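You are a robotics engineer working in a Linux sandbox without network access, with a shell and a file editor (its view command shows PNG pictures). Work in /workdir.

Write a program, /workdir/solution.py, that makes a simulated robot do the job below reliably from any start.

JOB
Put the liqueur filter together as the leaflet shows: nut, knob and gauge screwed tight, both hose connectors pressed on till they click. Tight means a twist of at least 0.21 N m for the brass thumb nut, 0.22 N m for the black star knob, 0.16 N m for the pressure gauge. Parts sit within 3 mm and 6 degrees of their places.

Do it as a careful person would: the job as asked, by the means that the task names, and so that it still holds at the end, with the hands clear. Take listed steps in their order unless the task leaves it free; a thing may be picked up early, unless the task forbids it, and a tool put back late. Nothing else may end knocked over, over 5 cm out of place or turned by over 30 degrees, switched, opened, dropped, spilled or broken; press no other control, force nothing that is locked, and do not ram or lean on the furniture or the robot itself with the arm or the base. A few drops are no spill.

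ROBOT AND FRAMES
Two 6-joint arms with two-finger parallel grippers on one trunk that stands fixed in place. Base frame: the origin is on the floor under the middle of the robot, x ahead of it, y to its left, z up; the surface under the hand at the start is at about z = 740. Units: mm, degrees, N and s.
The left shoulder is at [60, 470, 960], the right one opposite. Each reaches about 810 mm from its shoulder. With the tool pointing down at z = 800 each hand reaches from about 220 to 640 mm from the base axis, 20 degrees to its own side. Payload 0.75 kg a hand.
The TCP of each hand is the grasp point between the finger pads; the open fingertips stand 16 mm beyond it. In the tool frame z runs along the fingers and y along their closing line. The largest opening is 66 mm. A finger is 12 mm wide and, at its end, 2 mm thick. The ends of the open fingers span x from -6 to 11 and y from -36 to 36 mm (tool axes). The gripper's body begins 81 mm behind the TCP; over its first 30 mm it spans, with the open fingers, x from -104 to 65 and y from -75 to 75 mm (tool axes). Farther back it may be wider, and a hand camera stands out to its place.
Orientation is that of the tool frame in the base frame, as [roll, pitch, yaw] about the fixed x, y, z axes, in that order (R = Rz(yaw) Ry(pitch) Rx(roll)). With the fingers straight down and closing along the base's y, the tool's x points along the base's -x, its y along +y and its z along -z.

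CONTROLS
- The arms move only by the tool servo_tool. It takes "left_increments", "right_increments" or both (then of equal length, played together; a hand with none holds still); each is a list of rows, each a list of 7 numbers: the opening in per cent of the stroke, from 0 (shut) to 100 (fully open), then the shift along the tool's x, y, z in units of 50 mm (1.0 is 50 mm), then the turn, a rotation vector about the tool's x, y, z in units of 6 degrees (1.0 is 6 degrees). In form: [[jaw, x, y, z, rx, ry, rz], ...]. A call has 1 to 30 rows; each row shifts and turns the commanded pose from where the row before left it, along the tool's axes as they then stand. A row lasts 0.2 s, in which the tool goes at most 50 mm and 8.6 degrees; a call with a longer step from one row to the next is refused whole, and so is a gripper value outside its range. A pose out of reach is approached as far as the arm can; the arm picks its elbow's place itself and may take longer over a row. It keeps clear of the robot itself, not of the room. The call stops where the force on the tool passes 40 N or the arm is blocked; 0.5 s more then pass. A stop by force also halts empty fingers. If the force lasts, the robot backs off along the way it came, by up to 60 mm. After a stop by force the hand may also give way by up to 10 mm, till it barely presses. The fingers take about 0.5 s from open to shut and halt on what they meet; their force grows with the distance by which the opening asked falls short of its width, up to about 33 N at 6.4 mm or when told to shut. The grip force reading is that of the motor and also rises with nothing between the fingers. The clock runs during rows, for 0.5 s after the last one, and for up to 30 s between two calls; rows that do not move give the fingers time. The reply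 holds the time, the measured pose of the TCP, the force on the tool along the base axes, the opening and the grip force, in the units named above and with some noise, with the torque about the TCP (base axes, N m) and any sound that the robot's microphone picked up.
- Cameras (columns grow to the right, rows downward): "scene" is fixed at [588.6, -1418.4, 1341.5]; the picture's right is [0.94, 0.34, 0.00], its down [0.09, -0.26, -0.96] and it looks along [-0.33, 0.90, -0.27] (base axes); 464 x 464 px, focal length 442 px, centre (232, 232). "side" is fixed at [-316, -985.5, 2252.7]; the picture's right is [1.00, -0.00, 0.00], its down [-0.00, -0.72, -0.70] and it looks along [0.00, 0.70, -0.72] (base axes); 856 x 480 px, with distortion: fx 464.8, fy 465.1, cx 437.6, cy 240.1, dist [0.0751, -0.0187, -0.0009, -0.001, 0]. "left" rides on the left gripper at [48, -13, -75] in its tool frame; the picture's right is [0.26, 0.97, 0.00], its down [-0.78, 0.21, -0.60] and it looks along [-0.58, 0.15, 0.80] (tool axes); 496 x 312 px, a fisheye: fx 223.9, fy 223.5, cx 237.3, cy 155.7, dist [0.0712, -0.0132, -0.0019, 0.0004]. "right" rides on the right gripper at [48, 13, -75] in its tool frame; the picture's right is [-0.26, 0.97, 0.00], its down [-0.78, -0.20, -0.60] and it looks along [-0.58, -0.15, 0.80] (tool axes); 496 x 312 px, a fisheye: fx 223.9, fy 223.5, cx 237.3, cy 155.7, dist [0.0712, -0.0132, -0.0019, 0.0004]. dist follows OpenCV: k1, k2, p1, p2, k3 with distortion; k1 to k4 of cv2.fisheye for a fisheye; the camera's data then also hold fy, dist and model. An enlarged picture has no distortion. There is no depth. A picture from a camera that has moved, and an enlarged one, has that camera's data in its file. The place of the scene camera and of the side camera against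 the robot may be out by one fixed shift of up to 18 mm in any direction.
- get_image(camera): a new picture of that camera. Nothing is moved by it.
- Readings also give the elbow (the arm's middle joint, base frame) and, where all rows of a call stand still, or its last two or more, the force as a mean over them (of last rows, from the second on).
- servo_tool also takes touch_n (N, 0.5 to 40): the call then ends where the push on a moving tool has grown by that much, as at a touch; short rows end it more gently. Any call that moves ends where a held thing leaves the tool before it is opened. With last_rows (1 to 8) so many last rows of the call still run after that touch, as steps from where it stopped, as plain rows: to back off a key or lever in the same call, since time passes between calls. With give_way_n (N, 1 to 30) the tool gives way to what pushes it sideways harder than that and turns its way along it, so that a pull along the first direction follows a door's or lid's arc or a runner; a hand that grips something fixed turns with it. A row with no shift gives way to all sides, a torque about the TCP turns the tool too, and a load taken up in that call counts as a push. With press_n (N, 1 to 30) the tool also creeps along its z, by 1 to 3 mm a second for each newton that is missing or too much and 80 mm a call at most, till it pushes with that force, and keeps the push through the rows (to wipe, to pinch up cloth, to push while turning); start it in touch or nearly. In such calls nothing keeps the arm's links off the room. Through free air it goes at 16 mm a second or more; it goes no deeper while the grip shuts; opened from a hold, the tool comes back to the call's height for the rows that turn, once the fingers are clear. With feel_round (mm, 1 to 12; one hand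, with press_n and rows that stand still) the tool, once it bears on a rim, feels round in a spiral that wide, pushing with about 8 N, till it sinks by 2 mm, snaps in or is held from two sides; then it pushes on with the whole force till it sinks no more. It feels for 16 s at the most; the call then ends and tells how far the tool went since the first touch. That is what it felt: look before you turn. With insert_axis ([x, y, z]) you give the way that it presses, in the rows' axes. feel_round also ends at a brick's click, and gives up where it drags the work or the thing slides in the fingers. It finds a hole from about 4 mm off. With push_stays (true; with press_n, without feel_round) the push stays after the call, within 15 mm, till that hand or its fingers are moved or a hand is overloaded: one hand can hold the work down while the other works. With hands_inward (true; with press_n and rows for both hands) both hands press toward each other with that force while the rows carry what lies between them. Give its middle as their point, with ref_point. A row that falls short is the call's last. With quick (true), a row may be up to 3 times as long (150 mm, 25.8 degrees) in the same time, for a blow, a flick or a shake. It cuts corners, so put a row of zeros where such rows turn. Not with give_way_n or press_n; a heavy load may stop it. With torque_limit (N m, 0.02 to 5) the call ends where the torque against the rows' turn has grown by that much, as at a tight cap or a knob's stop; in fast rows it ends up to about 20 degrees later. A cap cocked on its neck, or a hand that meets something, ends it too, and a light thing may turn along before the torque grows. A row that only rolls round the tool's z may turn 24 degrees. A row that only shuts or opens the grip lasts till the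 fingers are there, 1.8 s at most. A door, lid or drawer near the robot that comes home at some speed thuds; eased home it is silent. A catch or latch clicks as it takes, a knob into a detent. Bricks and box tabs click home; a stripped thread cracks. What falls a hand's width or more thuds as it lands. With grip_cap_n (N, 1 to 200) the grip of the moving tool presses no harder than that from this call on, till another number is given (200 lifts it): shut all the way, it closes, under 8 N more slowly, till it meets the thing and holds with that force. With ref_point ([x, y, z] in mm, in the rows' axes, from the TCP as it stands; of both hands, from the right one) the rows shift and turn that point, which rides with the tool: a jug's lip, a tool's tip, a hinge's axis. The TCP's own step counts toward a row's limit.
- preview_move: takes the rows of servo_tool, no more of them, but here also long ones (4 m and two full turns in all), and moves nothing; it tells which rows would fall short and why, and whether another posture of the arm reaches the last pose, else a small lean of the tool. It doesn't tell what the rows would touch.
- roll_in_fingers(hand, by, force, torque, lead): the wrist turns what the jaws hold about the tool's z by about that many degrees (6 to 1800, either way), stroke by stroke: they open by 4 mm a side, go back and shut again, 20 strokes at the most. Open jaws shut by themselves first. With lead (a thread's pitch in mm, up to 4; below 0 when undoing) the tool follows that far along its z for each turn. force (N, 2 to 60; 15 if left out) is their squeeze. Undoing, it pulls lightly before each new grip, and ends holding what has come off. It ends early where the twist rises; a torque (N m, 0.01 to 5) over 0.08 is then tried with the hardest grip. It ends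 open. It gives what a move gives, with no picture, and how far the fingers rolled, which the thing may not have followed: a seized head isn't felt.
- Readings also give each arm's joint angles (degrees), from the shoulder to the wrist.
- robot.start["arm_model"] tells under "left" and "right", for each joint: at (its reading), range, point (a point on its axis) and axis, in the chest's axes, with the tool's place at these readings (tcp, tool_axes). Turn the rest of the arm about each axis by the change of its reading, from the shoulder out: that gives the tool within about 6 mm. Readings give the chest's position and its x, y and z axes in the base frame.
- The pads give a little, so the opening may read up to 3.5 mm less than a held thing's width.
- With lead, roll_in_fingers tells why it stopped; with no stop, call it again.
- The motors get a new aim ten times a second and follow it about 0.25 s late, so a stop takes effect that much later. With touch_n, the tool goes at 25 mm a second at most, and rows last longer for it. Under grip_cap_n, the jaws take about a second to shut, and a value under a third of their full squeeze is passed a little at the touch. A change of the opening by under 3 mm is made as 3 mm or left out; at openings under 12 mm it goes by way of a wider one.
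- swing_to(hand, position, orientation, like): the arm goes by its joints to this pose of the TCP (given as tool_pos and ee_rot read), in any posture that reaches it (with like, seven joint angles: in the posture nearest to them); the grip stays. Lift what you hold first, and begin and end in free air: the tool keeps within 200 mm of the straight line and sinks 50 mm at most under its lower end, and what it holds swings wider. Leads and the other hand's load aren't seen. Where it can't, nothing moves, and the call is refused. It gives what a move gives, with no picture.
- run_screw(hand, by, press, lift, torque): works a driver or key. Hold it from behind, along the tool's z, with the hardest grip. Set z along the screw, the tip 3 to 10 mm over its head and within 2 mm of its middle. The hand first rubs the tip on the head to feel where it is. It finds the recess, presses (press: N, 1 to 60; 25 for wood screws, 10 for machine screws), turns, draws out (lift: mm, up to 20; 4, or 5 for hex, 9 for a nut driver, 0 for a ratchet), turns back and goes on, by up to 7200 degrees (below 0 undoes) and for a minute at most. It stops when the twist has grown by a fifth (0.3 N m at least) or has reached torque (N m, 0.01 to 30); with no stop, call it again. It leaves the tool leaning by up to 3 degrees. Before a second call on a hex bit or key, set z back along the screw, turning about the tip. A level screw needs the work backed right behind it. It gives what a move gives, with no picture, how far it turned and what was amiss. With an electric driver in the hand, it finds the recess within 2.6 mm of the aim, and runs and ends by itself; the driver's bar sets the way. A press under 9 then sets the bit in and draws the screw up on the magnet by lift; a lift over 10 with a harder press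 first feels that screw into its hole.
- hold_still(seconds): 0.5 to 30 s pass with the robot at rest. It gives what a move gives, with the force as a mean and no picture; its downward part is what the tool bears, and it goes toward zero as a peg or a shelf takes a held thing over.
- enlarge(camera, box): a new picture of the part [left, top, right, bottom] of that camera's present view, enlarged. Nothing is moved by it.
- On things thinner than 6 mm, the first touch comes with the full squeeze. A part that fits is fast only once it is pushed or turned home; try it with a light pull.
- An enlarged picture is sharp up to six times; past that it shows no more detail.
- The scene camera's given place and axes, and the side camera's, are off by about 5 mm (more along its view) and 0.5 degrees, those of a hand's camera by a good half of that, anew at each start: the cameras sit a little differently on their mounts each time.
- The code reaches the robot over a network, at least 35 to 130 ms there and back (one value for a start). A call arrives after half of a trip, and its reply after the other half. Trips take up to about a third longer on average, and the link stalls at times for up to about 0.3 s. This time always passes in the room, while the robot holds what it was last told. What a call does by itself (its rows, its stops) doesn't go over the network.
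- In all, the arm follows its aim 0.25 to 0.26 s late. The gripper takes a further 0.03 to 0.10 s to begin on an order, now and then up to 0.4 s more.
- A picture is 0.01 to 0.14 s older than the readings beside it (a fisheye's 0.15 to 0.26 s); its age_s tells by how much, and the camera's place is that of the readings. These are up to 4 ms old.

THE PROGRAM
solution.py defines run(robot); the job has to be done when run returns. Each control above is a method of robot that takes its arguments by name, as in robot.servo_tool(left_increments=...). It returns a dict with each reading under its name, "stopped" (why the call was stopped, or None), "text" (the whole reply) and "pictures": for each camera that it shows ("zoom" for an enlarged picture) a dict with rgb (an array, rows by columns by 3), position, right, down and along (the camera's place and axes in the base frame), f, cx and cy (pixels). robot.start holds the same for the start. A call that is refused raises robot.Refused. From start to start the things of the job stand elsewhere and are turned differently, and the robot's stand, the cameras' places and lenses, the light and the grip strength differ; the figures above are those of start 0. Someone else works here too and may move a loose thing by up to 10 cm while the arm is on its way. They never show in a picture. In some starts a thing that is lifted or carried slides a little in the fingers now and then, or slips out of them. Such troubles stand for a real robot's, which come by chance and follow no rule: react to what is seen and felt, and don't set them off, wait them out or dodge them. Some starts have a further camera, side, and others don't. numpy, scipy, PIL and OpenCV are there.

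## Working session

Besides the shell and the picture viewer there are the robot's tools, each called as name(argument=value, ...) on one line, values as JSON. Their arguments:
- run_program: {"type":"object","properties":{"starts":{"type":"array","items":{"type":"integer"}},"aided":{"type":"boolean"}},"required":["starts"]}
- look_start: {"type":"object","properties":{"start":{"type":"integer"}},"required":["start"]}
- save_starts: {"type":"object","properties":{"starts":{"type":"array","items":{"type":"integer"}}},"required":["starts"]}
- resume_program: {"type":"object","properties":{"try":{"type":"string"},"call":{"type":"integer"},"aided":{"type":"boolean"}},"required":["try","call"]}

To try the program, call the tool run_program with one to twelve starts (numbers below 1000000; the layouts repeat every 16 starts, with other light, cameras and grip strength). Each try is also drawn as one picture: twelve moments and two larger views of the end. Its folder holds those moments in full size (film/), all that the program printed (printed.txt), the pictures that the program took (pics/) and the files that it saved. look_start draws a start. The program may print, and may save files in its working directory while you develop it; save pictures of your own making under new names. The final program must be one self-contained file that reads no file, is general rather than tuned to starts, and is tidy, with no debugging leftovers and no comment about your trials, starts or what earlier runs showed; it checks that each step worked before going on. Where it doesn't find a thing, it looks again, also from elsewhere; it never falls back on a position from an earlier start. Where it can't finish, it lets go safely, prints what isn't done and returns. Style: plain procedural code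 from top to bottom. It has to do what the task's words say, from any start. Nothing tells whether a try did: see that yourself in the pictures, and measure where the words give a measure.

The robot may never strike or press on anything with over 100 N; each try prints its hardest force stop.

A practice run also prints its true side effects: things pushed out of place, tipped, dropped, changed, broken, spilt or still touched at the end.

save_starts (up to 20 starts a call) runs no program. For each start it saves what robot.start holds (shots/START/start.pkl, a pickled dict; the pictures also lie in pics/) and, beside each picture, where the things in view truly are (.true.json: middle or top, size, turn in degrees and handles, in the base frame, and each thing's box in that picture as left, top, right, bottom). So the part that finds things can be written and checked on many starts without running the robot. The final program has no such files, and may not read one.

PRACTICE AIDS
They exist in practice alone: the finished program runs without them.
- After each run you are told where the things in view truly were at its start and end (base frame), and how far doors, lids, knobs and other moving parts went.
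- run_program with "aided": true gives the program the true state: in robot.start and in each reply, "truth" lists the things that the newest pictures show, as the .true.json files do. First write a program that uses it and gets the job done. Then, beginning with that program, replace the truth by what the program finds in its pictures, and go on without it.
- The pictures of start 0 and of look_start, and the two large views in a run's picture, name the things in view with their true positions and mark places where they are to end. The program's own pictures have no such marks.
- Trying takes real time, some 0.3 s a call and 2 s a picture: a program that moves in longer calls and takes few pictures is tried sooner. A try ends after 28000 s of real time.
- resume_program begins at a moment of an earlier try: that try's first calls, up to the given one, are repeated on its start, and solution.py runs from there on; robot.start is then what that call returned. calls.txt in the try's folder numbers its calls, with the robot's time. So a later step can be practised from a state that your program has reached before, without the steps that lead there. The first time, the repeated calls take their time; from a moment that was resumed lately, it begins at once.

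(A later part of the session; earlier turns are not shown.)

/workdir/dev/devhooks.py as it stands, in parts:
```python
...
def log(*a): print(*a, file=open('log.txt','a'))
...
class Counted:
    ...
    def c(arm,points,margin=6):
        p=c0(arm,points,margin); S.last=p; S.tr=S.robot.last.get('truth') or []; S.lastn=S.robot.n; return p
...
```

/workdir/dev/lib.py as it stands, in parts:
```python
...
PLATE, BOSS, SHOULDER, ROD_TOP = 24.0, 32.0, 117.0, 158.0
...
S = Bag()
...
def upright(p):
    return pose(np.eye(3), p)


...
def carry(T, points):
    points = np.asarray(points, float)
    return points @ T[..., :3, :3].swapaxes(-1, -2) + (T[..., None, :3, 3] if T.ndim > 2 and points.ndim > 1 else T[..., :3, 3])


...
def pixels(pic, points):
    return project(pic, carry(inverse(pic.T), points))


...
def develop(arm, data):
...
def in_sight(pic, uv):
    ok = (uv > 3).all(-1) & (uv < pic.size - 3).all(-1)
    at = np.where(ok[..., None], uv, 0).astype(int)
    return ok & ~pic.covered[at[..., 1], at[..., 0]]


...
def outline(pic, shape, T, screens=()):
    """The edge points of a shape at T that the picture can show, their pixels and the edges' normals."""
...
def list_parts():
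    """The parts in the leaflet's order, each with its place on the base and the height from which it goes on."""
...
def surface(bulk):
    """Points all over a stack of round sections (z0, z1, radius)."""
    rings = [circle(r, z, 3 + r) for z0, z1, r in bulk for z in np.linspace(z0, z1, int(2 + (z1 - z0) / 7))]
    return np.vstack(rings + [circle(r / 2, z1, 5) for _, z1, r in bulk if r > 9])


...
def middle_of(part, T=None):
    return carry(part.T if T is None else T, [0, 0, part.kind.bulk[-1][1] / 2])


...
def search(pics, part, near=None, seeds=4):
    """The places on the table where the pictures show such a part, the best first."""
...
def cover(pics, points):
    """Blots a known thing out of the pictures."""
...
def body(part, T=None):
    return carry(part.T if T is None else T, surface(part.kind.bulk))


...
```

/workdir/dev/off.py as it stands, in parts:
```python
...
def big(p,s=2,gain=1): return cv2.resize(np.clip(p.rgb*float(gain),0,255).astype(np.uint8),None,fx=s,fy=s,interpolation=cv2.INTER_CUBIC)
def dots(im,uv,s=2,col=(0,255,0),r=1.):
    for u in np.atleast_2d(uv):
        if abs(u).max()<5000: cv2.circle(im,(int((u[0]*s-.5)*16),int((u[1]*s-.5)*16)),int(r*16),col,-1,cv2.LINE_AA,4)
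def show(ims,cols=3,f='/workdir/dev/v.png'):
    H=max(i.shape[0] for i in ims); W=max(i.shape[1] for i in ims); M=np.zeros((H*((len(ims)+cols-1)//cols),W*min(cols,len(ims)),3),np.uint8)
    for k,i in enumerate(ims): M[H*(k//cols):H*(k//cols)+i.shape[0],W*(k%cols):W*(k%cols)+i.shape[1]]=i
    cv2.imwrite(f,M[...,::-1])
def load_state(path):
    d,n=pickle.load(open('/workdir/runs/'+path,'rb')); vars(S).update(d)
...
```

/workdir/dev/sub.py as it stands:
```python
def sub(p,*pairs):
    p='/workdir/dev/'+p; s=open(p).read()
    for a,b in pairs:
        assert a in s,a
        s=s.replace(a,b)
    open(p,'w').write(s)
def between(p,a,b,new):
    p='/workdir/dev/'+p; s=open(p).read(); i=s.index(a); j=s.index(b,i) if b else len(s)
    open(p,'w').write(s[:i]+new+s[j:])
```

```bash
cd /workdir; cat > dev/lg.sh <<'EOF'
#!/bin/bash
# lg.sh run_start [pattern]  : headline lines of a log
grep -E "${2:-SURVEY|PLAN|PUT|TRUE|PIN|DONE|TROUBLE|SLIP|FOUND|TURN|TIGHT|GONE|END|heard}" /workdir/runs/$1/log.txt | cut -c1-${W:-190}
EOF
chmod +x dev/lg.sh; for s in 32 33 36 39; do echo == $s; dev/lg.sh 026_start$s | head -70; done
```

```text
== 32
SURVEY 96.3 []
PLAN red seal ring left lean -40.0 z6.5 open 26 cost 5.5 stop None
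PLAN red seal ring left lean -40.0 z6.5 open 26 cost 5.2 stop None
PLAN red seal ring left lean -40.0 z6.5 open 26 cost 5.2 stop None
TROUBLE it slipped out of the fingers send<glide<rise
SLIP stopped in row 6 (left hand): the held thing left the tool; the commanded pose is now the measured one 0.0 None [341. 429. 817.]
FOUND red seal ring [332. 449. 749.] [-0.16  0.    0.99]
PLAN red seal ring left lean -40.0 z6.5 open 26 cost 5.5 stop None
PLAN red seal ring left lean -40.0 z6.5 open 26 cost 5.2 stop None
PLAN red seal ring left lean -40.0 z6.5 open 26 cost 4.9 stop None
PLAN red seal ring left lean -40.0 z6.5 open 26 cost 5.5 stop None
PLAN red seal ring left lean -40.0 z6.5 open 26 cost 5.2 stop None
TROUBLE it would not go on deliver<fit_in
PLAN red seal ring left lean -40.0 z6.5 open 26 cost 5.1 stop None
PLAN red seal ring left lean -40.0 z6.5 open 26 cost 5.0 stop None
PLAN red seal ring left lean -40.0 z6.5 open 26 cost 5.1 stop None
PLAN red seal ring left lean -40.0 z6.5 open 26 cost 5.1 stop None
PLAN red seal ring left lean -40.0 z6.5 open 26 cost 5.2 stop None
TROUBLE it would not go on deliver<fit_in
PLAN red seal ring left lean -40.0 z6.5 open 26 cost 5.1 stop None
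PLAN red seal ring left lean -40.0 z6.5 open 26 cost 5.2 stop None
PUT True 37.7 drop 12
TRUE red seal ring [ 2.5 -2.6 39. ] tilt 4 yaw -76.0 base [442.0, 110.0, 819.0] -10.0
PIN red seal ring m0.07 s0.58 None 
PIN red seal ring m0.37 s0.43 (array([ 0.6, -0.7,  5.7]), np.float64(0.7)) err[5.1 4.8 0.7] tilt 0.7/5 true on base [ 2.3 -1.6 33. ]
PIN red seal ring m0.41 s0.55 (array([ 1.4, -1.2,  3.8]), np.float64(2.8)) err[ 5.7  3.7 -1.2] tilt 2.8/5 true on base [ 2.3 -1.6 33. ]
TRUE red seal ring [ 2.3 -1.6 29. ] tilt 5 yaw -76.0 base [442.0, 110.0, 819.0] -10.0
DONE 0 red seal ring 510
PLAN blue spacer disc left lean 25.0 z6.5 open 64 cost 1.7 stop None
PUT True 42.9 drop 14
TRUE blue spacer disc [ 0.8  1.2 45. ] tilt 1 yaw -102.0 base [442.0, 110.0, 819.0] -10.0
PIN blue spacer disc m0.41 s0.69 (array([ 0.2,  0.2, -1.7]), np.float64(0.5)) err[ 5.3  3.8 -1.7] tilt 0.5/0 true on base [ 1.   0.2 37. ]
TRUE blue spacer disc [ 1.   0.2 32. ] tilt 0 yaw -103.0 base [442.0, 110.0, 819.0] -10.0
DONE 1 blue spacer disc 569
PLAN brown filter pad left lean 0.0 z8.0 open 64 cost 2.1 stop None
PUT True 65.2 drop 26
TRUE brown filter pad [-0.2  1.  67. ] tilt 1 yaw -110.0 base [442.0, 109.0, 819.0] -10.0
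PIN brown filter pad m0.48 s0.78 (array([-0.7,  0.3, -0.1]), np.float64(0.8)) err[ 5.2  4.3 -0.1] tilt 0.8/0 true on base [-0.2  1.  47. ]
TRUE brown filter pad [-0.2  1.  42. ] tilt 0 yaw -111.0 base [442.0, 109.0, 819.0] -10.0
DONE 2 brown filter pad 618
PLAN blue spacer disc left lean 0.0 z8.0 open 64 cost 2.0 stop None
PUT True 69.4 drop 20
TRUE blue spacer disc [ 0.  0. 32.] tilt 0 yaw -102.0 base [442.0, 109.0, 819.0] -10.0
== 33
SURVEY 97.7 []
PLAN red seal ring right lean -40.0 z8.0 open 26 cost 9.0 stop None
PUT True 32.1 drop 10
TRUE red seal ring [-0.8  0.5 33. ] tilt 1 yaw 173.0 base [426.0, -145.0, 819.0] 33.0
PIN red seal ring m0.00 s0.00 None 
PIN red seal ring m0.55 s0.72 (array([-0.4, -0.4,  3.2]), np.float64(1.2)) err[-0.2  0.9  1.2] tilt 1.2/0 true on base [-0.8  0.5 30. ]
TRUE red seal ring [-0.8  0.5 26. ] tilt 0 yaw 173.0 base [426.0, -145.0, 819.0] 33.0
DONE 0 red seal ring 160
PLAN blue spacer disc right lean 30.0 z8.0 open 64 cost 5.0 stop None
PUT True 39.2 drop 8
TRUE blue spacer disc [ 0.8 -0.5 41. ] tilt 0 yaw -113.0 base [426.0, -145.0, 819.0] 33.0
PIN blue spacer disc m0.40 s0.63 (array([ 0.4,  0.1, -0.2]), np.float64(2.8)) err[-1.5  1.3 -0.2] tilt 2.8/0 true on base [ 0.8 -0.5 37. ]
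TRUE blue spacer disc [ 0.8 -0.5 32. ] tilt 0 yaw -113.0 base [426.0, -145.0, 819.0] 33.0
DONE 1 blue spacer disc 204
PLAN brown filter pad right lean 20.0 z8.0 open 64 cost 3.9 stop None
PUT True 50.3 drop 8
TRUE brown filter pad [ 0.8 -0.5 52. ] tilt 0 yaw -109.0 base [426.0, -145.0, 819.0] 33.0
PIN brown filter pad m0.43 s0.63 (array([-0.1, -0.8,  0.9]), np.float64(2.1)) err[-1.9  0.9  0.9] tilt 2.1/0 true on base [ 0.8 -0.5 47. ]
TRUE brown filter pad [ 0.8 -0.5 42. ] tilt 0 yaw -109.0 base [426.0, -145.0, 819.0] 33.0
DONE 2 brown filter pad 247
PLAN blue spacer disc left lean 40.0 z8.0 open 64 cost 7.5 stop None
PUT True 59.9 drop 8
TRUE blue spacer disc [ 0.5  0.8 62. ] tilt 0 yaw -141.0 base [426.0, -145.0, 819.0] 33.0
== 36
SURVEY 101.4 ['clear filter bell']
TROUBLE no way was found to take it and bring it to its place plan_carry<take<deliver
TROUBLE no way was found to take it and bring it to its place plan_carry<take<deliver
TROUBLE no way was found to take it and bring it to its place plan_carry<take<deliver
TROUBLE no way was found to take it and bring it to its place plan_carry<take<deliver
TROUBLE no way was found to take it and bring it to its place plan_carry<take<deliver
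TROUBLE no way was found to take it and bring it to its place plan_carry<take<deliver
END 205.6
== 39
SURVEY 103.6 []
PLAN red seal ring left lean -40.0 z8.0 open 26 cost 8.7 stop None
TROUBLE no way was found to put it down put_down<deliver<fit_in
TROUBLE no way was found to put it down put_down<free_hands
TROUBLE no way was found to put it down put_down<free_hands
TROUBLE no way was found to put it down put_down<free_hands
TROUBLE no way was found to put it down put_down<free_hands
TROUBLE no way was found to put it down put_down<free_hands
TROUBLE no way was found to put it down put_down<free_hands<stand_clear
TROUBLE no way was found to put it down put_down<free_hands
TROUBLE no way was found to put it down put_down<free_hands
TROUBLE no way was found to put it down put_down<free_hands
TROUBLE no way was found to put it down put_down<free_hands
TROUBLE no way was found to put it down put_down<free_hands
END 149.5
```

```bash
cd /workdir; sed -n 1,48p runs/026_start32/log.txt | cut -c1-200; echo ======; head -30 runs/026_start39/log.txt | cut -c1-200; echo =====; sed -n 1,40p runs/026_start33/log.txt | cut -c1-200; ls runs/026_start32 | head -40
```

```text
SURVEY 96.3 []
STATE 0 call 89
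PLAN red seal ring left lean -40.0 z6.5 open 26 cost 5.5 stop None
  90 114s l travel<close_in<take r9 T[-134.4  330.1   75.7] F[-3.  0.  0.] Tz0.02 w26.0  
LOOK red seal ring m0.49 s0.59 moved[-0.6 -0.3  0.9] err[4.7 4.  1.6] tilt 11.9/9 true on base [-174.9  312.4    8. ]
  92 116s l glide<close_in<take r6 T[-159.2  337.3   37.8] F[ 3. -0. -2.] Tz-0.01 w26.0  
LOOK red seal ring m0.41 s0.61 moved[-0.7  0.2 -1. ] err[4.  4.1 0.6] tilt 11.8/9 true on base [-174.9  312.4    8. ]
  94 118s l glide<close_in<take r8 T[-170.4  338.    21.1] F[1. 1. 1.] Tz0.05 w26.0  
  95 120s l set_jaw<take<deliver r4 T[-170.6  338.2   21. ] F[1. 0. 2.] Tz0.06 w5.0  
  96 122s l glide<take<deliver r6 P[-176.6  313.2   16.4] F[ 2.  0. -2.] Tz-0.03 w5.0  
  97 124s l glide<rise<lift_clear r6 P[-175.1  313.7   58.9] F[ 0.  0. -1.] Tz-0.04 w5.0  
HAND True m0.44 s0.92 G[  0.1 -26.2  12.4] ax[ 0.62  0.02 -0.79] err[ 4.5  3.7 -0.7] tilt 10.2/10 true on base [-173.3  314.7   63. ]
  99 125s l travel<put_down<deliver r3 P[-176.1  312.8   44.4] F[1. 0. 1.] Tz0.04 w5.0  
  100 127s l glide<put_down<deliver r5 P[-178.2  311.3   13.4] F[1. 0. 1.] Tz0.04 w5.0  
  101 128s l settle<put_down<deliver r2 P[-178.6  312.3   12.7] F[-0.  1.  1.] Tz-0.01 w5.0  
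  102 130s l glide<lower<put_down r10 P[-178.7  313.2    4. ] F[-2.  1.  7.] Tz0.04 w5.0 row 10 (left hand): the force on the tool changed by as much as was asked; the commanded p 
  103 132s l glide<lower<put_down r5 P[-178.7  313.     3.6] F[-1.  2.  7.] Tz0.03 w5.0 row 5 (left hand): the force on the tool changed by as much as was asked; the commanded po 
  104 133s l set_jaw<let_go<put_down r3 T[-172.1  337.5   20.7] F[1. 0. 0.] Tz0.00 w16.0  
  105 135s l glide<rise<let_go r5 T[-173.5  337.9   66.2] F[-0.  0. -2.] Tz0.01 w16.0  
PLAN red seal ring left lean -40.0 z6.5 open 26 cost 5.2 stop None
  106 139s l travel<close_in<take r5 T[-143.7  338.6   77.1] F[-3. -0.  0.] Tz-0.01 w26.0  
LOOK red seal ring m0.57 s0.70 moved[-0.8  0.7  0.7] err[4.3 3.9 1.3] tilt 11.7/9 true on base [-176.1  313.2    8. ]
  108 141s l glide<close_in<take r6 T[-162.6  340.4   36.3] F[ 1. -0.  1.] Tz-0.05 w26.0  
LOOK red seal ring m0.44 s0.66 moved[-0.1  0.2 -0.8] err[4.2 4.  0.5] tilt 12.0/9 true on base [-176.1  313.2    8. ]
  110 143s l glide<close_in<take r7 T[-173.5  340.5   19.4] F[1. 0. 1.] Tz0.02 w26.0  
  111 144s l set_jaw<take<deliver r4 T[-173.4  340.5   18.9] F[0. 0. 1.] Tz0.04 w5.7  
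  112 146s l glide<take<deliver r6 P[-178.   313.6   17.6] F[ 2.  0. -2.] Tz0.04 w5.7  
  113 148s l glide<rise<lift_clear r6 P[-177.4  314.1   61.9] F[-0. -0. -2.] Tz-0.02 w5.7  
HAND True m0.39 s0.80 G[  1.6 -26.5  12.3] ax[ 0.6   0.02 -0.8 ] err[ 4.5  3.3 -0.6] tilt 9.1/9 true on base [-175.4  315.3   66. ]
  115 150s l travel<put_down<deliver r5 P[-179.   314.1   42.9] F[1. 0. 1.] Tz-0.01 w5.5  
  116 151s l glide<put_down<deliver r5 P[-179.   313.7   12.7] F[-2.  1.  1.] Tz0.03 w5.5  
  117 153s l glide<lower<put_down r8 P[-177.8  312.9    4.9] F[-2.  1.  5.] Tz0.07 w5.5  
  118 155s l set_jaw<let_go<put_down r3 T[-167.6  336.2   20.3] F[-2.  0.  2.] Tz0.01 w15.5  
  119 156s l glide<rise<let_go r5 T[-167.2  334.9   67.1] F[-0.  0. -2.] Tz-0.01 w15.5  
PLAN red seal ring left lean -40.0 z6.5 open 26 cost 5.2 stop None
  120 161s l travel<close_in<take r8 T[-134.9  303.1   77.2] F[-3. -0.  1.] Tz0.05 w25.4  
LOOK red seal ring m0.56 s0.69 moved[ 1.2 -0.7 -0.1] err[4.4 3.3 0.4] tilt 10.5/9 true on base [-175.1  313.4    8. ]
  122 163s l glide<close_in<take r6 T[-153.2  293.8   36.5] F[1. 0. 1.] Tz0.02 w25.4  
LOOK red seal ring m0.45 s0.69 moved[0.2 0.1 1. ] err[4.6 3.5 1.4] tilt 10.3/9 true on base [-175.1  313.4    8. ]
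  124 165s l glide<close_in<take r6 T[-161.1  291.2   21. ] F[ 1. -0.  1.] Tz-0.07 w25.4  
  125 166s l set_jaw<take<deliver r4 T[-162.3  291.3   20.5] F[ 0. -0.  2.] Tz-0.04 w5.7  
  126 168s l glide<take<deliver r6 P[-175.8  313.4   18.1] F[ 2. -0. -2.] Tz-0.00 w5.7  
TROUBLE it slipped out of the fingers send<glide<rise
SLIP stopped in row 6 (left hand): the held thing left the tool; the commanded pose is now the measured one 0.0 None [341. 429. 817.]
  128 171s l set_jaw<draw_back<free_hands r3 T[-160.6  292.2   76.9] F[ 1.  0. -0.] Tz0.01 w25.0  
  129 174s l glide<draw_back<free_hands r9 T[-162.   292.2  147.1] F[-0. -0. -2.] Tz-0.03 w25.0  
  130 176s l travel<look_down_on<find_base r11 T[-58.9  53.1 338.8] F[-2.  1. -2.] Tz0.04 w25.0  
  132 179s l travel<look_down_on<find_again r9 T[-184.8  268.   266.1] F[ 2. -1.  1.] Tz-0.01 w25.0  
======
SURVEY 103.6 []
STATE 0 call 89
PLAN red seal ring left lean -40.0 z8.0 open 26 cost 8.7 stop None
  90 122s l travel<close_in<take r10 T[306.3 109.   70.1] F[-3.  1.  0.] Tz-0.02 w26.0  
LOOK red seal ring m0.62 s0.79 moved[1.2 0.7 0.8] err[ 1.6 -2.9  1. ] tilt 0.3/0 true on base [266.4 142.5  13. ]
  92 124s l glide<close_in<take r5 T[300.  136.5  38.3] F[ 3. -1. -2.] Tz-0.05 w26.0  
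LOOK red seal ring m0.48 s0.76 moved[0.2 0.5 0.4] err[ 1.8 -2.4  1.4] tilt 0.3/0 true on base [266.4 142.5  13. ]
  94 127s l glide<close_in<take r9 T[294.5 143.7  26.7] F[ 1. -0.  0.] Tz-0.05 w26.0  
  95 128s l settle<close_in<take r3 T[293.9 146.4  24.7] F[ 1. -0.  1.] Tz-0.04 w26.0  
  96 129s l set_jaw<take<deliver r4 T[293.5 147.6  24.5] F[-0.  0.  2.] Tz-0.02 w5.9  
  97 131s l glide<take<deliver r6 P[265.8 141.6  21.6] F[ 2. -0. -2.] Tz0.03 w5.9  
  98 133s l glide<rise<lift_clear r6 P[265.7 141.9  62.2] F[ 1. -0. -2.] Tz0.06 w5.9  
HAND True m0.44 s0.93 G[  0.5 -26.4  12.1] ax[ 0.65  0.01 -0.76] err[ 1.7 -2.3  1.4] tilt 0.5/2 true on base [265.9 143.3  66. ]
TROUBLE no way was found to put it down put_down<deliver<fit_in
  100 135s l glide<rise<lift_clear r4 P[266.4 140.4  85. ] F[ 0.  1. -1.] Tz0.05 w5.9  
TROUBLE no way was found to put it down put_down<free_hands
  101 136s l glide<rise<lift_clear r4 P[267.  138.7 105.1] F[-0.  0. -2.] Tz0.03 w5.9  
TROUBLE no way was found to put it down put_down<free_hands
  102 138s l glide<rise<lift_clear r4 P[267.3 138.1 126.8] F[ 0.  0. -2.] Tz0.04 w5.9  
TROUBLE no way was found to put it down put_down<free_hands
  103 139s l glide<rise<lift_clear r4 P[267.1 139.1 146.4] F[ 0.  0. -2.] Tz0.02 w5.9  
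TROUBLE no way was found to put it down put_down<free_hands
  104 141s l glide<rise<lift_clear r4 P[265.4 138.6 167.3] F[ 0.  0. -1.] Tz0.04 w5.9  
TROUBLE no way was found to put it down put_down<free_hands
  105 142s l glide<rise<lift_clear r4 P[264.8 139.3 188.2] F[-0.  0. -2.] Tz0.04 w5.9  
TROUBLE no way was found to put it down put_down<free_hands<stand_clear
  106 144s l glide<rise<lift_clear r4 P[264.7 139.1 207.5] F[-0. -0. -1.] Tz0.02 w5.9  
TROUBLE no way was found to put it down put_down<free_hands
  107 145s l glide<rise<lift_clear r4 P[264.5 139.7 228.2] F[ 0.  0. -1.] Tz0.04 w5.9  
TROUBLE no way was found to put it down put_down<free_hands
=====
SURVEY 97.7 []
STATE 0 call 91
PLAN red seal ring right lean -40.0 z8.0 open 26 cost 9.0 stop None
  92 117s l travel<park<take_turn r4 T[240.9 612.8 267. ] F[-0. -0. -2.] Tz-0.03 w66.0  
  94 125s r travel<close_in<take r35 T[ 67.  260.1  61.4] F[-2. -5.  1.] Tz0.02 w26.0  
LOOK red seal ring m0.63 s0.76 moved[-1.1 -0.7 -0.1] err[-3.8  0.3  0. ] tilt 0.1/0 true on base [116.4 234.4  13. ]
  96 127s r glide<close_in<take r5 T[ 98.6 257.2  37.1] F[-2. -5.  1.] Tz0.02 w26.0  
LOOK red seal ring m0.58 s0.91 moved[ 0.6  0.3 -0.2] err[-3.3  0.6 -0.1] tilt 0.0/0 true on base [116.4 234.4  13. ]
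  98 129s r glide<close_in<take r6 T[108.  263.1  23.1] F[-2. -6.  2.] Tz0.03 w26.0  
  99 130s r settle<close_in<take r2 T[108.8 261.7  23.1] F[-2. -4.  1.] Tz-0.02 w26.0  
  100 131s r set_jaw<take<deliver r4 T[109.4 261.9  23.3] F[-1. -1.  2.] Tz0.01 w5.9  
  101 133s r glide<take<deliver r7 P[114.7 234.1  15.9] F[ 2.  6. -3.] Tz0.02 w5.9  
  102 135s r glide<rise<lift_clear r6 P[112.2 233.   51.8] F[ 1.  4. -2.] Tz0.04 w5.9  
HAND True m0.40 s0.88 G[-0.  26.6 12.9] ax[ 0.65 -0.   -0.76] err[-2.6  0.7 -0.4] tilt 1.4/2 true on base [112.8 234.4  57. ]
  105 140s r travel<hover<set_on r18 P[-109.4  128.1  170.5] F[ 2.  5. -1.] Tz-0.01 w5.9  
BASE (array([ 425.4, -143.3,  741.1]), np.float64(33.5), array([-0.,  0.])) ([426.0, -145.0, 819.0], 33.0)
  107 142s r travel<hover<set_on r8 P[  1.3  -1.7 172.8] F[-4. -5. -0.] Tz0.03 w5.9  
HAND True m0.39 s0.88 G[-0.  26.5 12.8] ax[ 0.65 -0.01 -0.76] err[-0.5  1.1 -0.1] tilt 0.5/1 true on base [  1.7  -1.1 177. ]
  109 145s r glide<put_on<set_on r13 P[-0.4  2.2 51. ] F[1. 0. 1.] Tz-0.01 w5.9  
  110 146s r glide<line_up<put_on r4 P[ 0.2  0.9 39.8] F[-2. -3.  1.] Tz-0.02 w5.9  
  111 148s r settle<line_up<put_on r2 P[ 0.6  0.3 39. ] F[-3. -4.  1.] Tz0.02 w5.9  
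  112 148s r settle<line_up<put_on r2 P[ 0.7  0.1 39. ] F[-1. -0. -0.] Tz0.00 w5.9  
  113 149s r settle<line_up<put_on r2 P[ 0.7  0.1 39. ] F[-1. -0.  0.] Tz0.03 w5.9  
  114 150s r settle<line_up<put_on r2 P[ 0.4  0.1 39.2] F[0. 0. 0.] Tz-0.02 w5.9  
  115 153s r creep<put_on<set_on r8 P[-1.2 -0.3 33.2] F[-3. -4.  2.] Tz-0.05 w5.9  
PUT True 32.1 drop 10
TRUE red seal ring [-0.8  0.5 33. ] tilt 1 yaw 173.0 base [426.0, -145.0, 819.0] 33.0
  117 155s r set_jaw<let_go<set_on r3 T[25.9  3.7 47. ] F[-1. -2.  0.] Tz0.05 w15.9  
  118 158s r glide<rise<let_go r10 T[ 24.7   3.5 180.5] F[-0.  0. -2.] Tz0.03 w15.9  
STATE on0 call 118
BASE (array([ 424.4, -143.3,  739.7]), np.float64(33.9), array([ 0., -0.])) ([426.0, -145.0, 819.0], 33.0)
PIN red seal ring m0.00 s0.00 None 
  121 160s r travel<look_down_on<sits_right r9 T[  3.3 -21.1 185.3] F[1. 0. 1.] Tz-0.02 w15.9  
BASE (array([ 424.9, -143.5,  740. ]), np.float64(33.4), array([-0.,  0.])) ([426.0, -145.0, 819.0], 33.0)
PIN red seal ring m0.55 s0.72 (array([-0.4, -0.4,  3.2]), np.float64(1.2)) err[-0.2  0.9  1.2] tilt 1.2/0 true on base [-0.8  0.5 30. ]
TRUE red seal ring [-0.8  0.5 26. ] tilt 0 yaw 173.0 base [426.0, -145.0, 819.0] 33.0
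DONE 0 red seal ring 160
STATE 1 call 124
PLAN blue spacer disc right lean 30.0 z8.0 open 64 cost 5.0 stop None
  125 166s r travel<close_in<take r17 T[150.4  55.1  82.4] F[-3. -3.  0.] Tz-0.01 w63.6  
calls.txt
film
film.png
log.txt
o0091_look.jpg
o0091_look.p
o0093_look.jpg
o0093_look.p
o0098_hand.jpg
o0098_hand.p
o0107_look.jpg
o0107_look.p
o0109_look.jpg
o0109_look.p
o0114_hand.jpg
o0114_hand.p
o0121_look.jpg
o0121_look.p
o0123_look.jpg
o0123_look.p
o0137_look.jpg
o0137_look.p
o0139_look.jpg
o0139_look.p
o0147_hand.jpg
o0147_hand.p
o0155_look.jpg
o0155_look.p
o0157_look.jpg
o0157_look.p
o0163_hand.jpg
o0163_hand.p
o0171_look.jpg
o0171_look.p
o0173_look.jpg
o0173_look.p
o0182_hand.jpg
o0182_hand.p
o0189_look.jpg
o0189_look.p
```

```bash
cd /workdir; n=$(grep -n "^PUT" runs/026_start32/log.txt | head -1 | cut -d: -f1); sed -n $((n-22)),$((n+18))p runs/026_start32/log.txt | cut -c1-200; ls runs/026_start36 runs/026_start36/pics | head -60 | tr '\n' ' '
```

```text
LOOK red seal ring m0.47 s0.71 moved[ 0.   0.1 -0.3] err[ 3.8  4.6 -0.5] tilt 13.3/12 true on base [-159.6  312.    10. ]
  323 471s l glide<close_in<take r7 T[-168.6  340.2   18.3] F[1. 1. 1.] Tz0.03 w25.8  
  324 472s l settle<close_in<take r2 T[-169.2  339.5   18.1] F[-0.  0.  1.] Tz0.02 w25.8  
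  325 473s l settle<close_in<take r3 T[-170.   339.6   20.1] F[-0.  0. -2.] Tz-0.00 w25.8  
  326 474s l settle<close_in<take r2 T[-169.   339.6   20.4] F[-0.  0. -1.] Tz0.04 w25.8  
  327 476s l set_jaw<take<deliver r4 T[-168.6  339.5   20.3] F[-0.  0. -0.] Tz0.05 w5.5  
  328 477s l glide<take<deliver r5 P[-161.   312.4   16.5] F[ 2.  0. -2.] Tz0.04 w5.5  
  329 479s l glide<rise<lift_clear r6 P[-160.7  313.    58.8] F[-0.  0. -2.] Tz0.01 w5.5  
HAND True m0.28 s0.59 G[  1.7 -27.5  12.7] ax[ 0.62  0.03 -0.78] err[ 4.5  2.5 -1.3] tilt 12.5/15 true on base [-159.   314.2   65. ]
  332 486s l travel<hover<set_on r29 P[-75.5 -78.5 156.5] F[-3.  6. -1.] Tz-0.01 w5.5  
BASE (array([449. , 113. , 740.7]), np.float64(-10.0), array([ 0., -0.])) ([442.0, 110.0, 819.0], -10.0)
  334 488s l travel<hover<set_on r7 P[ -3.4   2.8 176.2] F[-2.  2.  0.] Tz-0.04 w5.5  
HAND True m0.31 s0.63 G[  1.7 -27.2  12.6] ax[ 0.62  0.04 -0.78] err[ 6.3  5.2 -0.8] tilt 0.5/5 true on base [ -2.1   0.6 181. ]
  336 491s l glide<put_on<set_on r13 P[ 0.4  2.7 48.1] F[-1.  1.  1.] Tz-0.00 w5.5  
  337 492s l glide<line_up<put_on r3 P[ 0.5  2.1 40.5] F[-2.  3.  1.] Tz0.02 w5.5  
  338 493s l settle<line_up<put_on r2 P[ 0.6  0.8 38. ] F[-1.  1.  0.] Tz0.04 w5.5  
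  339 494s l settle<line_up<put_on r3 P[ 2.9 -1.9 44.7] F[ 0.  0. -1.] Tz0.01 w5.5  
  340 496s l settle<line_up<put_on r3 P[-0.7  0.  37.8] F[ 3. -5. -2.] Tz0.01 w5.5  
  341 496s l settle<line_up<put_on r2 P[-0.8  0.2 37.7] F[ 2. -2. -3.] Tz-0.02 w5.5  
  342 498s l settle<line_up<put_on r2 P[-0.5  0.3 37.8] F[ 2. -3. -2.] Tz-0.02 w5.5  
  343 498s l settle<line_up<put_on r2 P[-0.1 -0.1 38.4] F[-2.  2. -1.] Tz-0.05 w5.5  
  344 500s l creep<put_on<set_on r5 P[ 0.7 -0.9 38.5] F[ 0. -1. -1.] Tz0.02 w5.5  
PUT True 37.7 drop 12
TRUE red seal ring [ 2.5 -2.6 39. ] tilt 4 yaw -76.0 base [442.0, 110.0, 819.0] -10.0
  346 502s l set_jaw<let_go<set_on r3 T[ 18.6 -22.8  53. ] F[ 0.  0. -0.] Tz-0.03 w15.5  
  347 504s l glide<rise<let_go r10 T[ 16.7 -26.4 184.6] F[ 0.  0. -2.] Tz-0.00 w15.5  
STATE on0 call 347
BASE (array([449.1, 113.3, 740.4]), np.float64(-10.0), array([0., 0.])) ([442.0, 110.0, 819.0], -10.0)
PIN red seal ring m0.07 s0.58 None 
  350 507s l travel<look_down_on<sits_right r11 T[ -9.2   5.6 190.6] F[-3.  2. -0.] Tz0.05 w15.5  
BASE (array([448.6, 113.6, 740.2]), np.float64(-10.2), array([0., 0.])) ([442.0, 110.0, 819.0], -10.0)
PIN red seal ring m0.37 s0.43 (array([ 0.6, -0.7,  5.7]), np.float64(0.7)) err[5.1 4.8 0.7] tilt 0.7/5 true on base [ 2.3 -1.6 33. ]
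  353 510s l travel<look_down_on<sits_right r8 T[ 42.   21.1 182.5] F[-5.  4. -1.] Tz-0.02 w15.5  
BASE (array([448.4, 113.3, 739.6]), np.float64(-10.0), array([ 0., -0.])) ([442.0, 110.0, 819.0], -10.0)
PIN red seal ring m0.41 s0.55 (array([ 1.4, -1.2,  3.8]), np.float64(2.8)) err[ 5.7  3.7 -1.2] tilt 2.8/5 true on base [ 2.3 -1.6 33. ]
TRUE red seal ring [ 2.3 -1.6 29. ] tilt 5 yaw -76.0 base [442.0, 110.0, 819.0] -10.0
DONE 0 red seal ring 510
STATE 1 call 356
PLAN blue spacer disc left lean 25.0 z6.5 open 64 cost 1.7 stop None
  357 516s l travel<close_in<take r21 T[133.3 182.5  94.6] F[ 0. -0.  1.] Tz0.01 w64.0  
LOOK blue spacer disc m0.49 s0.65 moved[-0.8  1.  -1.6] err[ 4.4  5.2 -1. ] tilt 22.8/21 true on base [138.9 173.8  12. ]
runs/026_start36: calls.txt film film.png log.txt pics printed.txt solution.py state_0.pkl  runs/026_start36/pics: 000_left.json 000_left.png 000_right.json 000_right.png 000_scene.json 000_scene.png 000_side.json 000_side.png 003_left.json 003_left.png 007_left.json 007_left.png 008_zoom.json 008_zoom.png 009_zoom.json 009_zoom.png 011_left.json 011_left.png 012_zoom.json 012_zoom.png 015_left.json 015_left.png 016_zoom.json 016_zoom.png 018_left.json 018_left.png 019_zoom.json 019_zoom.png 020_zoom.json 020_zoom.png 023_left.json 023_left.png 024_zoom.json 024_zoom.png 026_left.json 026_left.png 027_zoom.json 027_zoom.png 030_left.json 030_left.png 031_zoom.json 031_zoom.png 032_zoom.json 032_zoom.png 034_left.json 034_left.png 035_zoom.json 035_zoom.png 041_right.json 
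```

```bash
cd /workdir; cat dev/c7.py; sed -n 1,200p runs/026_start36/calls.txt | cut -c1-100 | tail -62 | head -40
```

```text
from off import *
import glob,time
for n in sys.argv[1:] or [f[3:5] for f in sorted(glob.glob('sv/*.pkl'))]:
    D=load_sv(f'sv/{n}.pkl'); P=[unslim(d) for d in D['survey']]; t=time.time()
    B=[t for t in D['truth'].values() if t['name']=='filter base'][0]; M=S.base@inverse(base_pose(*B['centre'][:2],B['yaw']))
    runner={}; s0=lib.search
    def srch(pics,part,*a,**k):
        F=s0(pics,part,*a,**k); tt=[carry(M,t['centre']) for t in D['truth'].values() if t['name']==part.name]
        runner[part.name]=max([f.merit for f in F if min(length(middle_of(part,f.T)-c) for c in tt)>25]+[0]); return F
    lib.search=srch; survey(P); lib.search=s0; out=f'{n} {time.time()-t:.0f}s'
    for p in S.parts:
        if p.T is None: out+=f' {p.colour[:3]}:NONE'; continue
        tt=min([t for t in D['truth'].values() if t['name']==p.name],key=lambda t:length(t['centre']-middle_of(p)))
        e=middle_of(p)-carry(M,tt['centre']); et=angle(p.T[:3,2],UP)-tt.get('tilt',0)
        bad=length(e[:2])>5.5 or abs(e[2])>4 or abs(et)>5; m=p.seen.merit; r=runner[p.name]
        if bad or m<.33 or r>.2: out+=f' {p.kind.name[:2]}{p.colour[:2]}:{m*100:.0f}/{r*100:.0f}'+(f'({length(e[:2]):.0f},{e[2]:.0f},{et:.0f})' if bad else '')
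    print(out,flush=True)
    pickle.dump((S.base,S.boards,[p.T for p in S.parts],S.bare,S.back),open(f'sv/w{n}.p','wb'))
60 80.2 s servo_tool
61 80.3 s enlarge
62 80.3 s enlarge
63 82.3 s servo_tool
64 82.4 s enlarge
65 82.5 s enlarge
66 84.2 s servo_tool
67 84.3 s enlarge
68 84.4 s enlarge
69 86.2 s servo_tool
70 86.2 s enlarge
71 86.3 s enlarge
72 88.3 s servo_tool
73 88.3 s enlarge
74 88.4 s enlarge
75 89.8 s servo_tool
76 93.2 s servo_tool
77 93.2 s enlarge
78 93.3 s enlarge
79 95.3 s servo_tool
80 95.3 s enlarge
81 95.4 s enlarge
82 97.2 s servo_tool
83 97.2 s enlarge
84 97.3 s enlarge
85 99.3 s servo_tool
86 99.4 s enlarge
87 99.4 s enlarge
88 101.4 s servo_tool
89 101.5 s enlarge
90 101.6 s enlarge
91 123.7 s servo_tool
92 126.0 s servo_tool
93 127.4 s servo_tool
94 131.0 s servo_tool
95 131.0 s get_image
96 140.1 s servo_tool
97 141.3 s servo_tool
98 143.4 s servo_tool
99 145.0 s servo_tool
```

```bash
cd /workdir/dev; cat >> off.py <<'EOF'
import json,glob as _g
from PIL import Image
def pic_of(run,n):
    f=_g.glob(f'/workdir/runs/{run}/pics/{n:03d}_*.json'); f=[x for x in f if 'true' not in x][0]
    d=json.load(open(f)); d['rgb']=np.array(Image.open(f.replace('.json','.png')).convert('RGB')); return d
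def survey_pics(run):
    calls=[l.split() for l in open(f'/workdir/runs/{run}/calls.txt') if l[0].isdigit()]
    n0=int([l for l in open(f'/workdir/runs/{run}/log.txt') if l.startswith('STATE')][0].split()[-1])
    ns=[int(c[0]) for c in calls if c[3]=='enlarge' and int(c[0])<=n0][-20:]
    P=[]
    for k,n in enumerate(ns):
        a=S.arms[k<10]; a.width=66.; P.append(develop(a,pic_of(run,n)))
    return P
EOF
cat > f1.py <<'EOF'
from off import *
run=sys.argv[1]; load_state(run+'/state_0.pkl'); P=survey_pics(run)
for p,q in zip(S.parts,list_parts()): p.kind=q.kind
part=S.parts[9]; part.T=None
cover(P, carry(S.base, surface([(PLATE, ROD_TOP, 6)])))
F=search(P,part,seeds=5)
for f in F: print(middle_of(part,f.T).round(),f.T[:3,2].round(2),round(f.merit,2),round(f.score,2),round(f.colour,2),f.count)
T=upright([545,-86,768-55.])
V=sorted(P,key=lambda p:-in_sight(p,pixels(p,body(part,T))).mean())[:4]
ims=[]
for p in V:
    im=big(p,1,1.2)
    for f in F[:1]: dots(im,outline(p,part.kind.shape,f.T)[1],1)
    ims.append(im)
show(ims,2)
EOF
python3 f1.py 026_start36
```

```text
Traceback (most recent call last):
  File "/workdir/dev/f1.py", line 2, in <module>
    run=sys.argv[1]; load_state(run+'/state_0.pkl'); P=survey_pics(run)
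                                                       ~~~~~~~~~~~^^^^^
  File "/workdir/dev/off.py", line 59, in survey_pics
    a=S.arms[k<10]; a.width=66.; P.append(develop(a,pic_of(run,n)))
                                                    ~~~~~~^^^^^^^
  File "/workdir/dev/off.py", line 51, in pic_of
    f=_g.glob(f'/workdir/runs/{run}/pics/{n:03d}_*.json'); f=[x for x in f if 'true' not in x][0]
                                                             ~~~~~~~~~~~~~~~~~~~~~~~~~~~~~~~~~^^^
IndexError: list index out of range
```

View /workdir/dev/v.png

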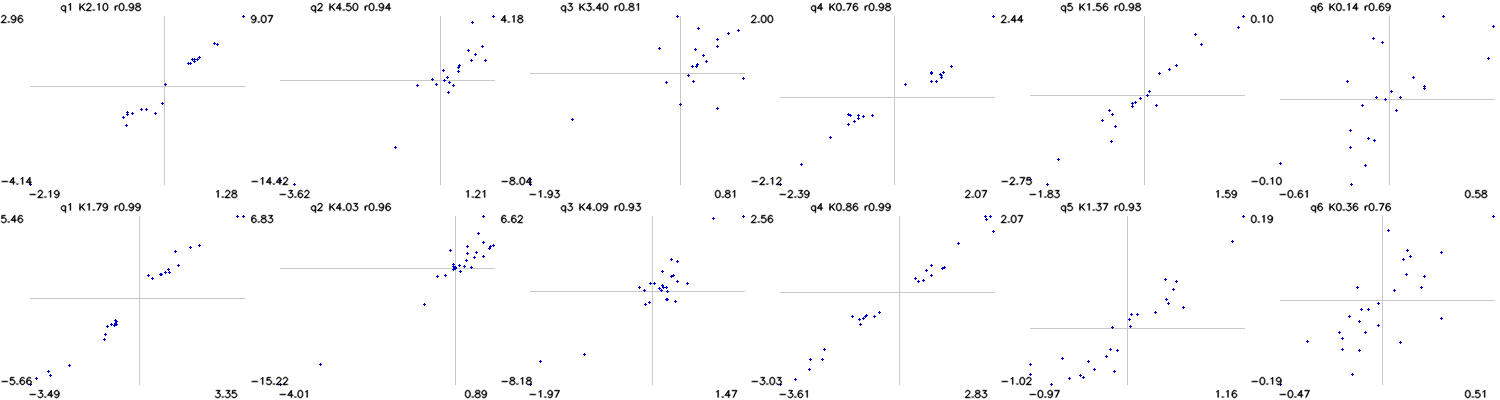

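```bash
cd /workdir; ls runs/026_start36/pics | grep png | tr '\n' ' '; du -sh runs; df -h . | tail -1
```

```text
000_left.png 000_right.png 000_scene.png 000_side.png 003_left.png 007_left.png 008_zoom.png 009_zoom.png 011_left.png 012_zoom.png 015_left.png 016_zoom.png 018_left.png 019_zoom.png 020_zoom.png 023_left.png 024_zoom.png 026_left.png 027_zoom.png 030_left.png 031_zoom.png 032_zoom.png 034_left.png 035_zoom.png 041_right.png 042_zoom.png 044_right.png 045_zoom.png 048_right.png 049_zoom.png 052_right.png 053_zoom.png 054_zoom.png 056_right.png 057_zoom.png 060_right.png 061_zoom.png 063_right.png 064_zoom.png 065_zoom.png 068_right.png 069_zoom.png 071_zoom.png 072_zoom.png 075_zoom.png 076_zoom.png 078_zoom.png 079_zoom.png 081_zoom.png 082_zoom.png 085_zoom.png 086_zoom.png 089_zoom.png 090_zoom.png 093_zoom.png 094_zoom.png 096_zoom.png 097_zoom.png 100_zoom.png 101_zoom.png 103_zoom.png 104_zoom.png 111_right.png 117_right.png 124_right.png 131_right.png 137_right.png 2.2G	runs
/dev/vda        252G  5.2G   76G   7% /
```

```bash
cd /workdir/dev; python3 - <<'EOF'
from sub import *
between('off.py',"def survey_pics","",'''def survey_pics(run):
    names=sorted(_g.glob(f'/workdir/runs/{run}/pics/*.png')); ns=[int(f.split('/')[-1].split('_')[0]) for f in names]
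    z=[n for n,f in zip(ns,names) if 'zoom' in f]
    k0=next(k for k in range(len(z)-19) if all(z[k+2*j+1]==z[k+2*j]+1 for j in range(10)) and ns.index(z[k+19])-ns.index(z[k])==19)
    P=[]
    for k,n in enumerate(z[k0:k0+20]):
        a=S.arms[k<10]; a.width=66.; P.append(develop(a,pic_of(run,n)))
    return P
''')
EOF
python3 f1.py 026_start36
```

```text
[539. -97. 769.] [-0.48 -0.88  0.01] 0.19 0.3 0.43 536
[539. -84. 768.] [-0.35 -0.94 -0.04] 0.18 0.29 0.39 570
[ 628. -308.  776.] [-0.68 -0.73 -0.06] 0.13 0.21 0.38 550
[ 631. -367.  774.] [-0.51  0.86  0.04] 0.12 0.21 0.34 622
[623. 129. 804.] [-0.  0.  1.] 0.12 0.21 0.31 225
[407.  38. 820.] [-0.14  0.03  0.99] 0.11 0.17 0.41 331
[543.  28. 806.] [0.48 0.07 0.88] 0.09 0.17 0.27 333
[ 634. -455.  802.] [-0.44 -0.33  0.83] 0.06 0.15 0.45 218
[ 533. -649.  769.] [-1.   -0.05 -0.04] 0.06 0.16 0.33 172
[387. -92. 819.] [-0.  0.  1.] 0.06 0.09 0.43 485
```

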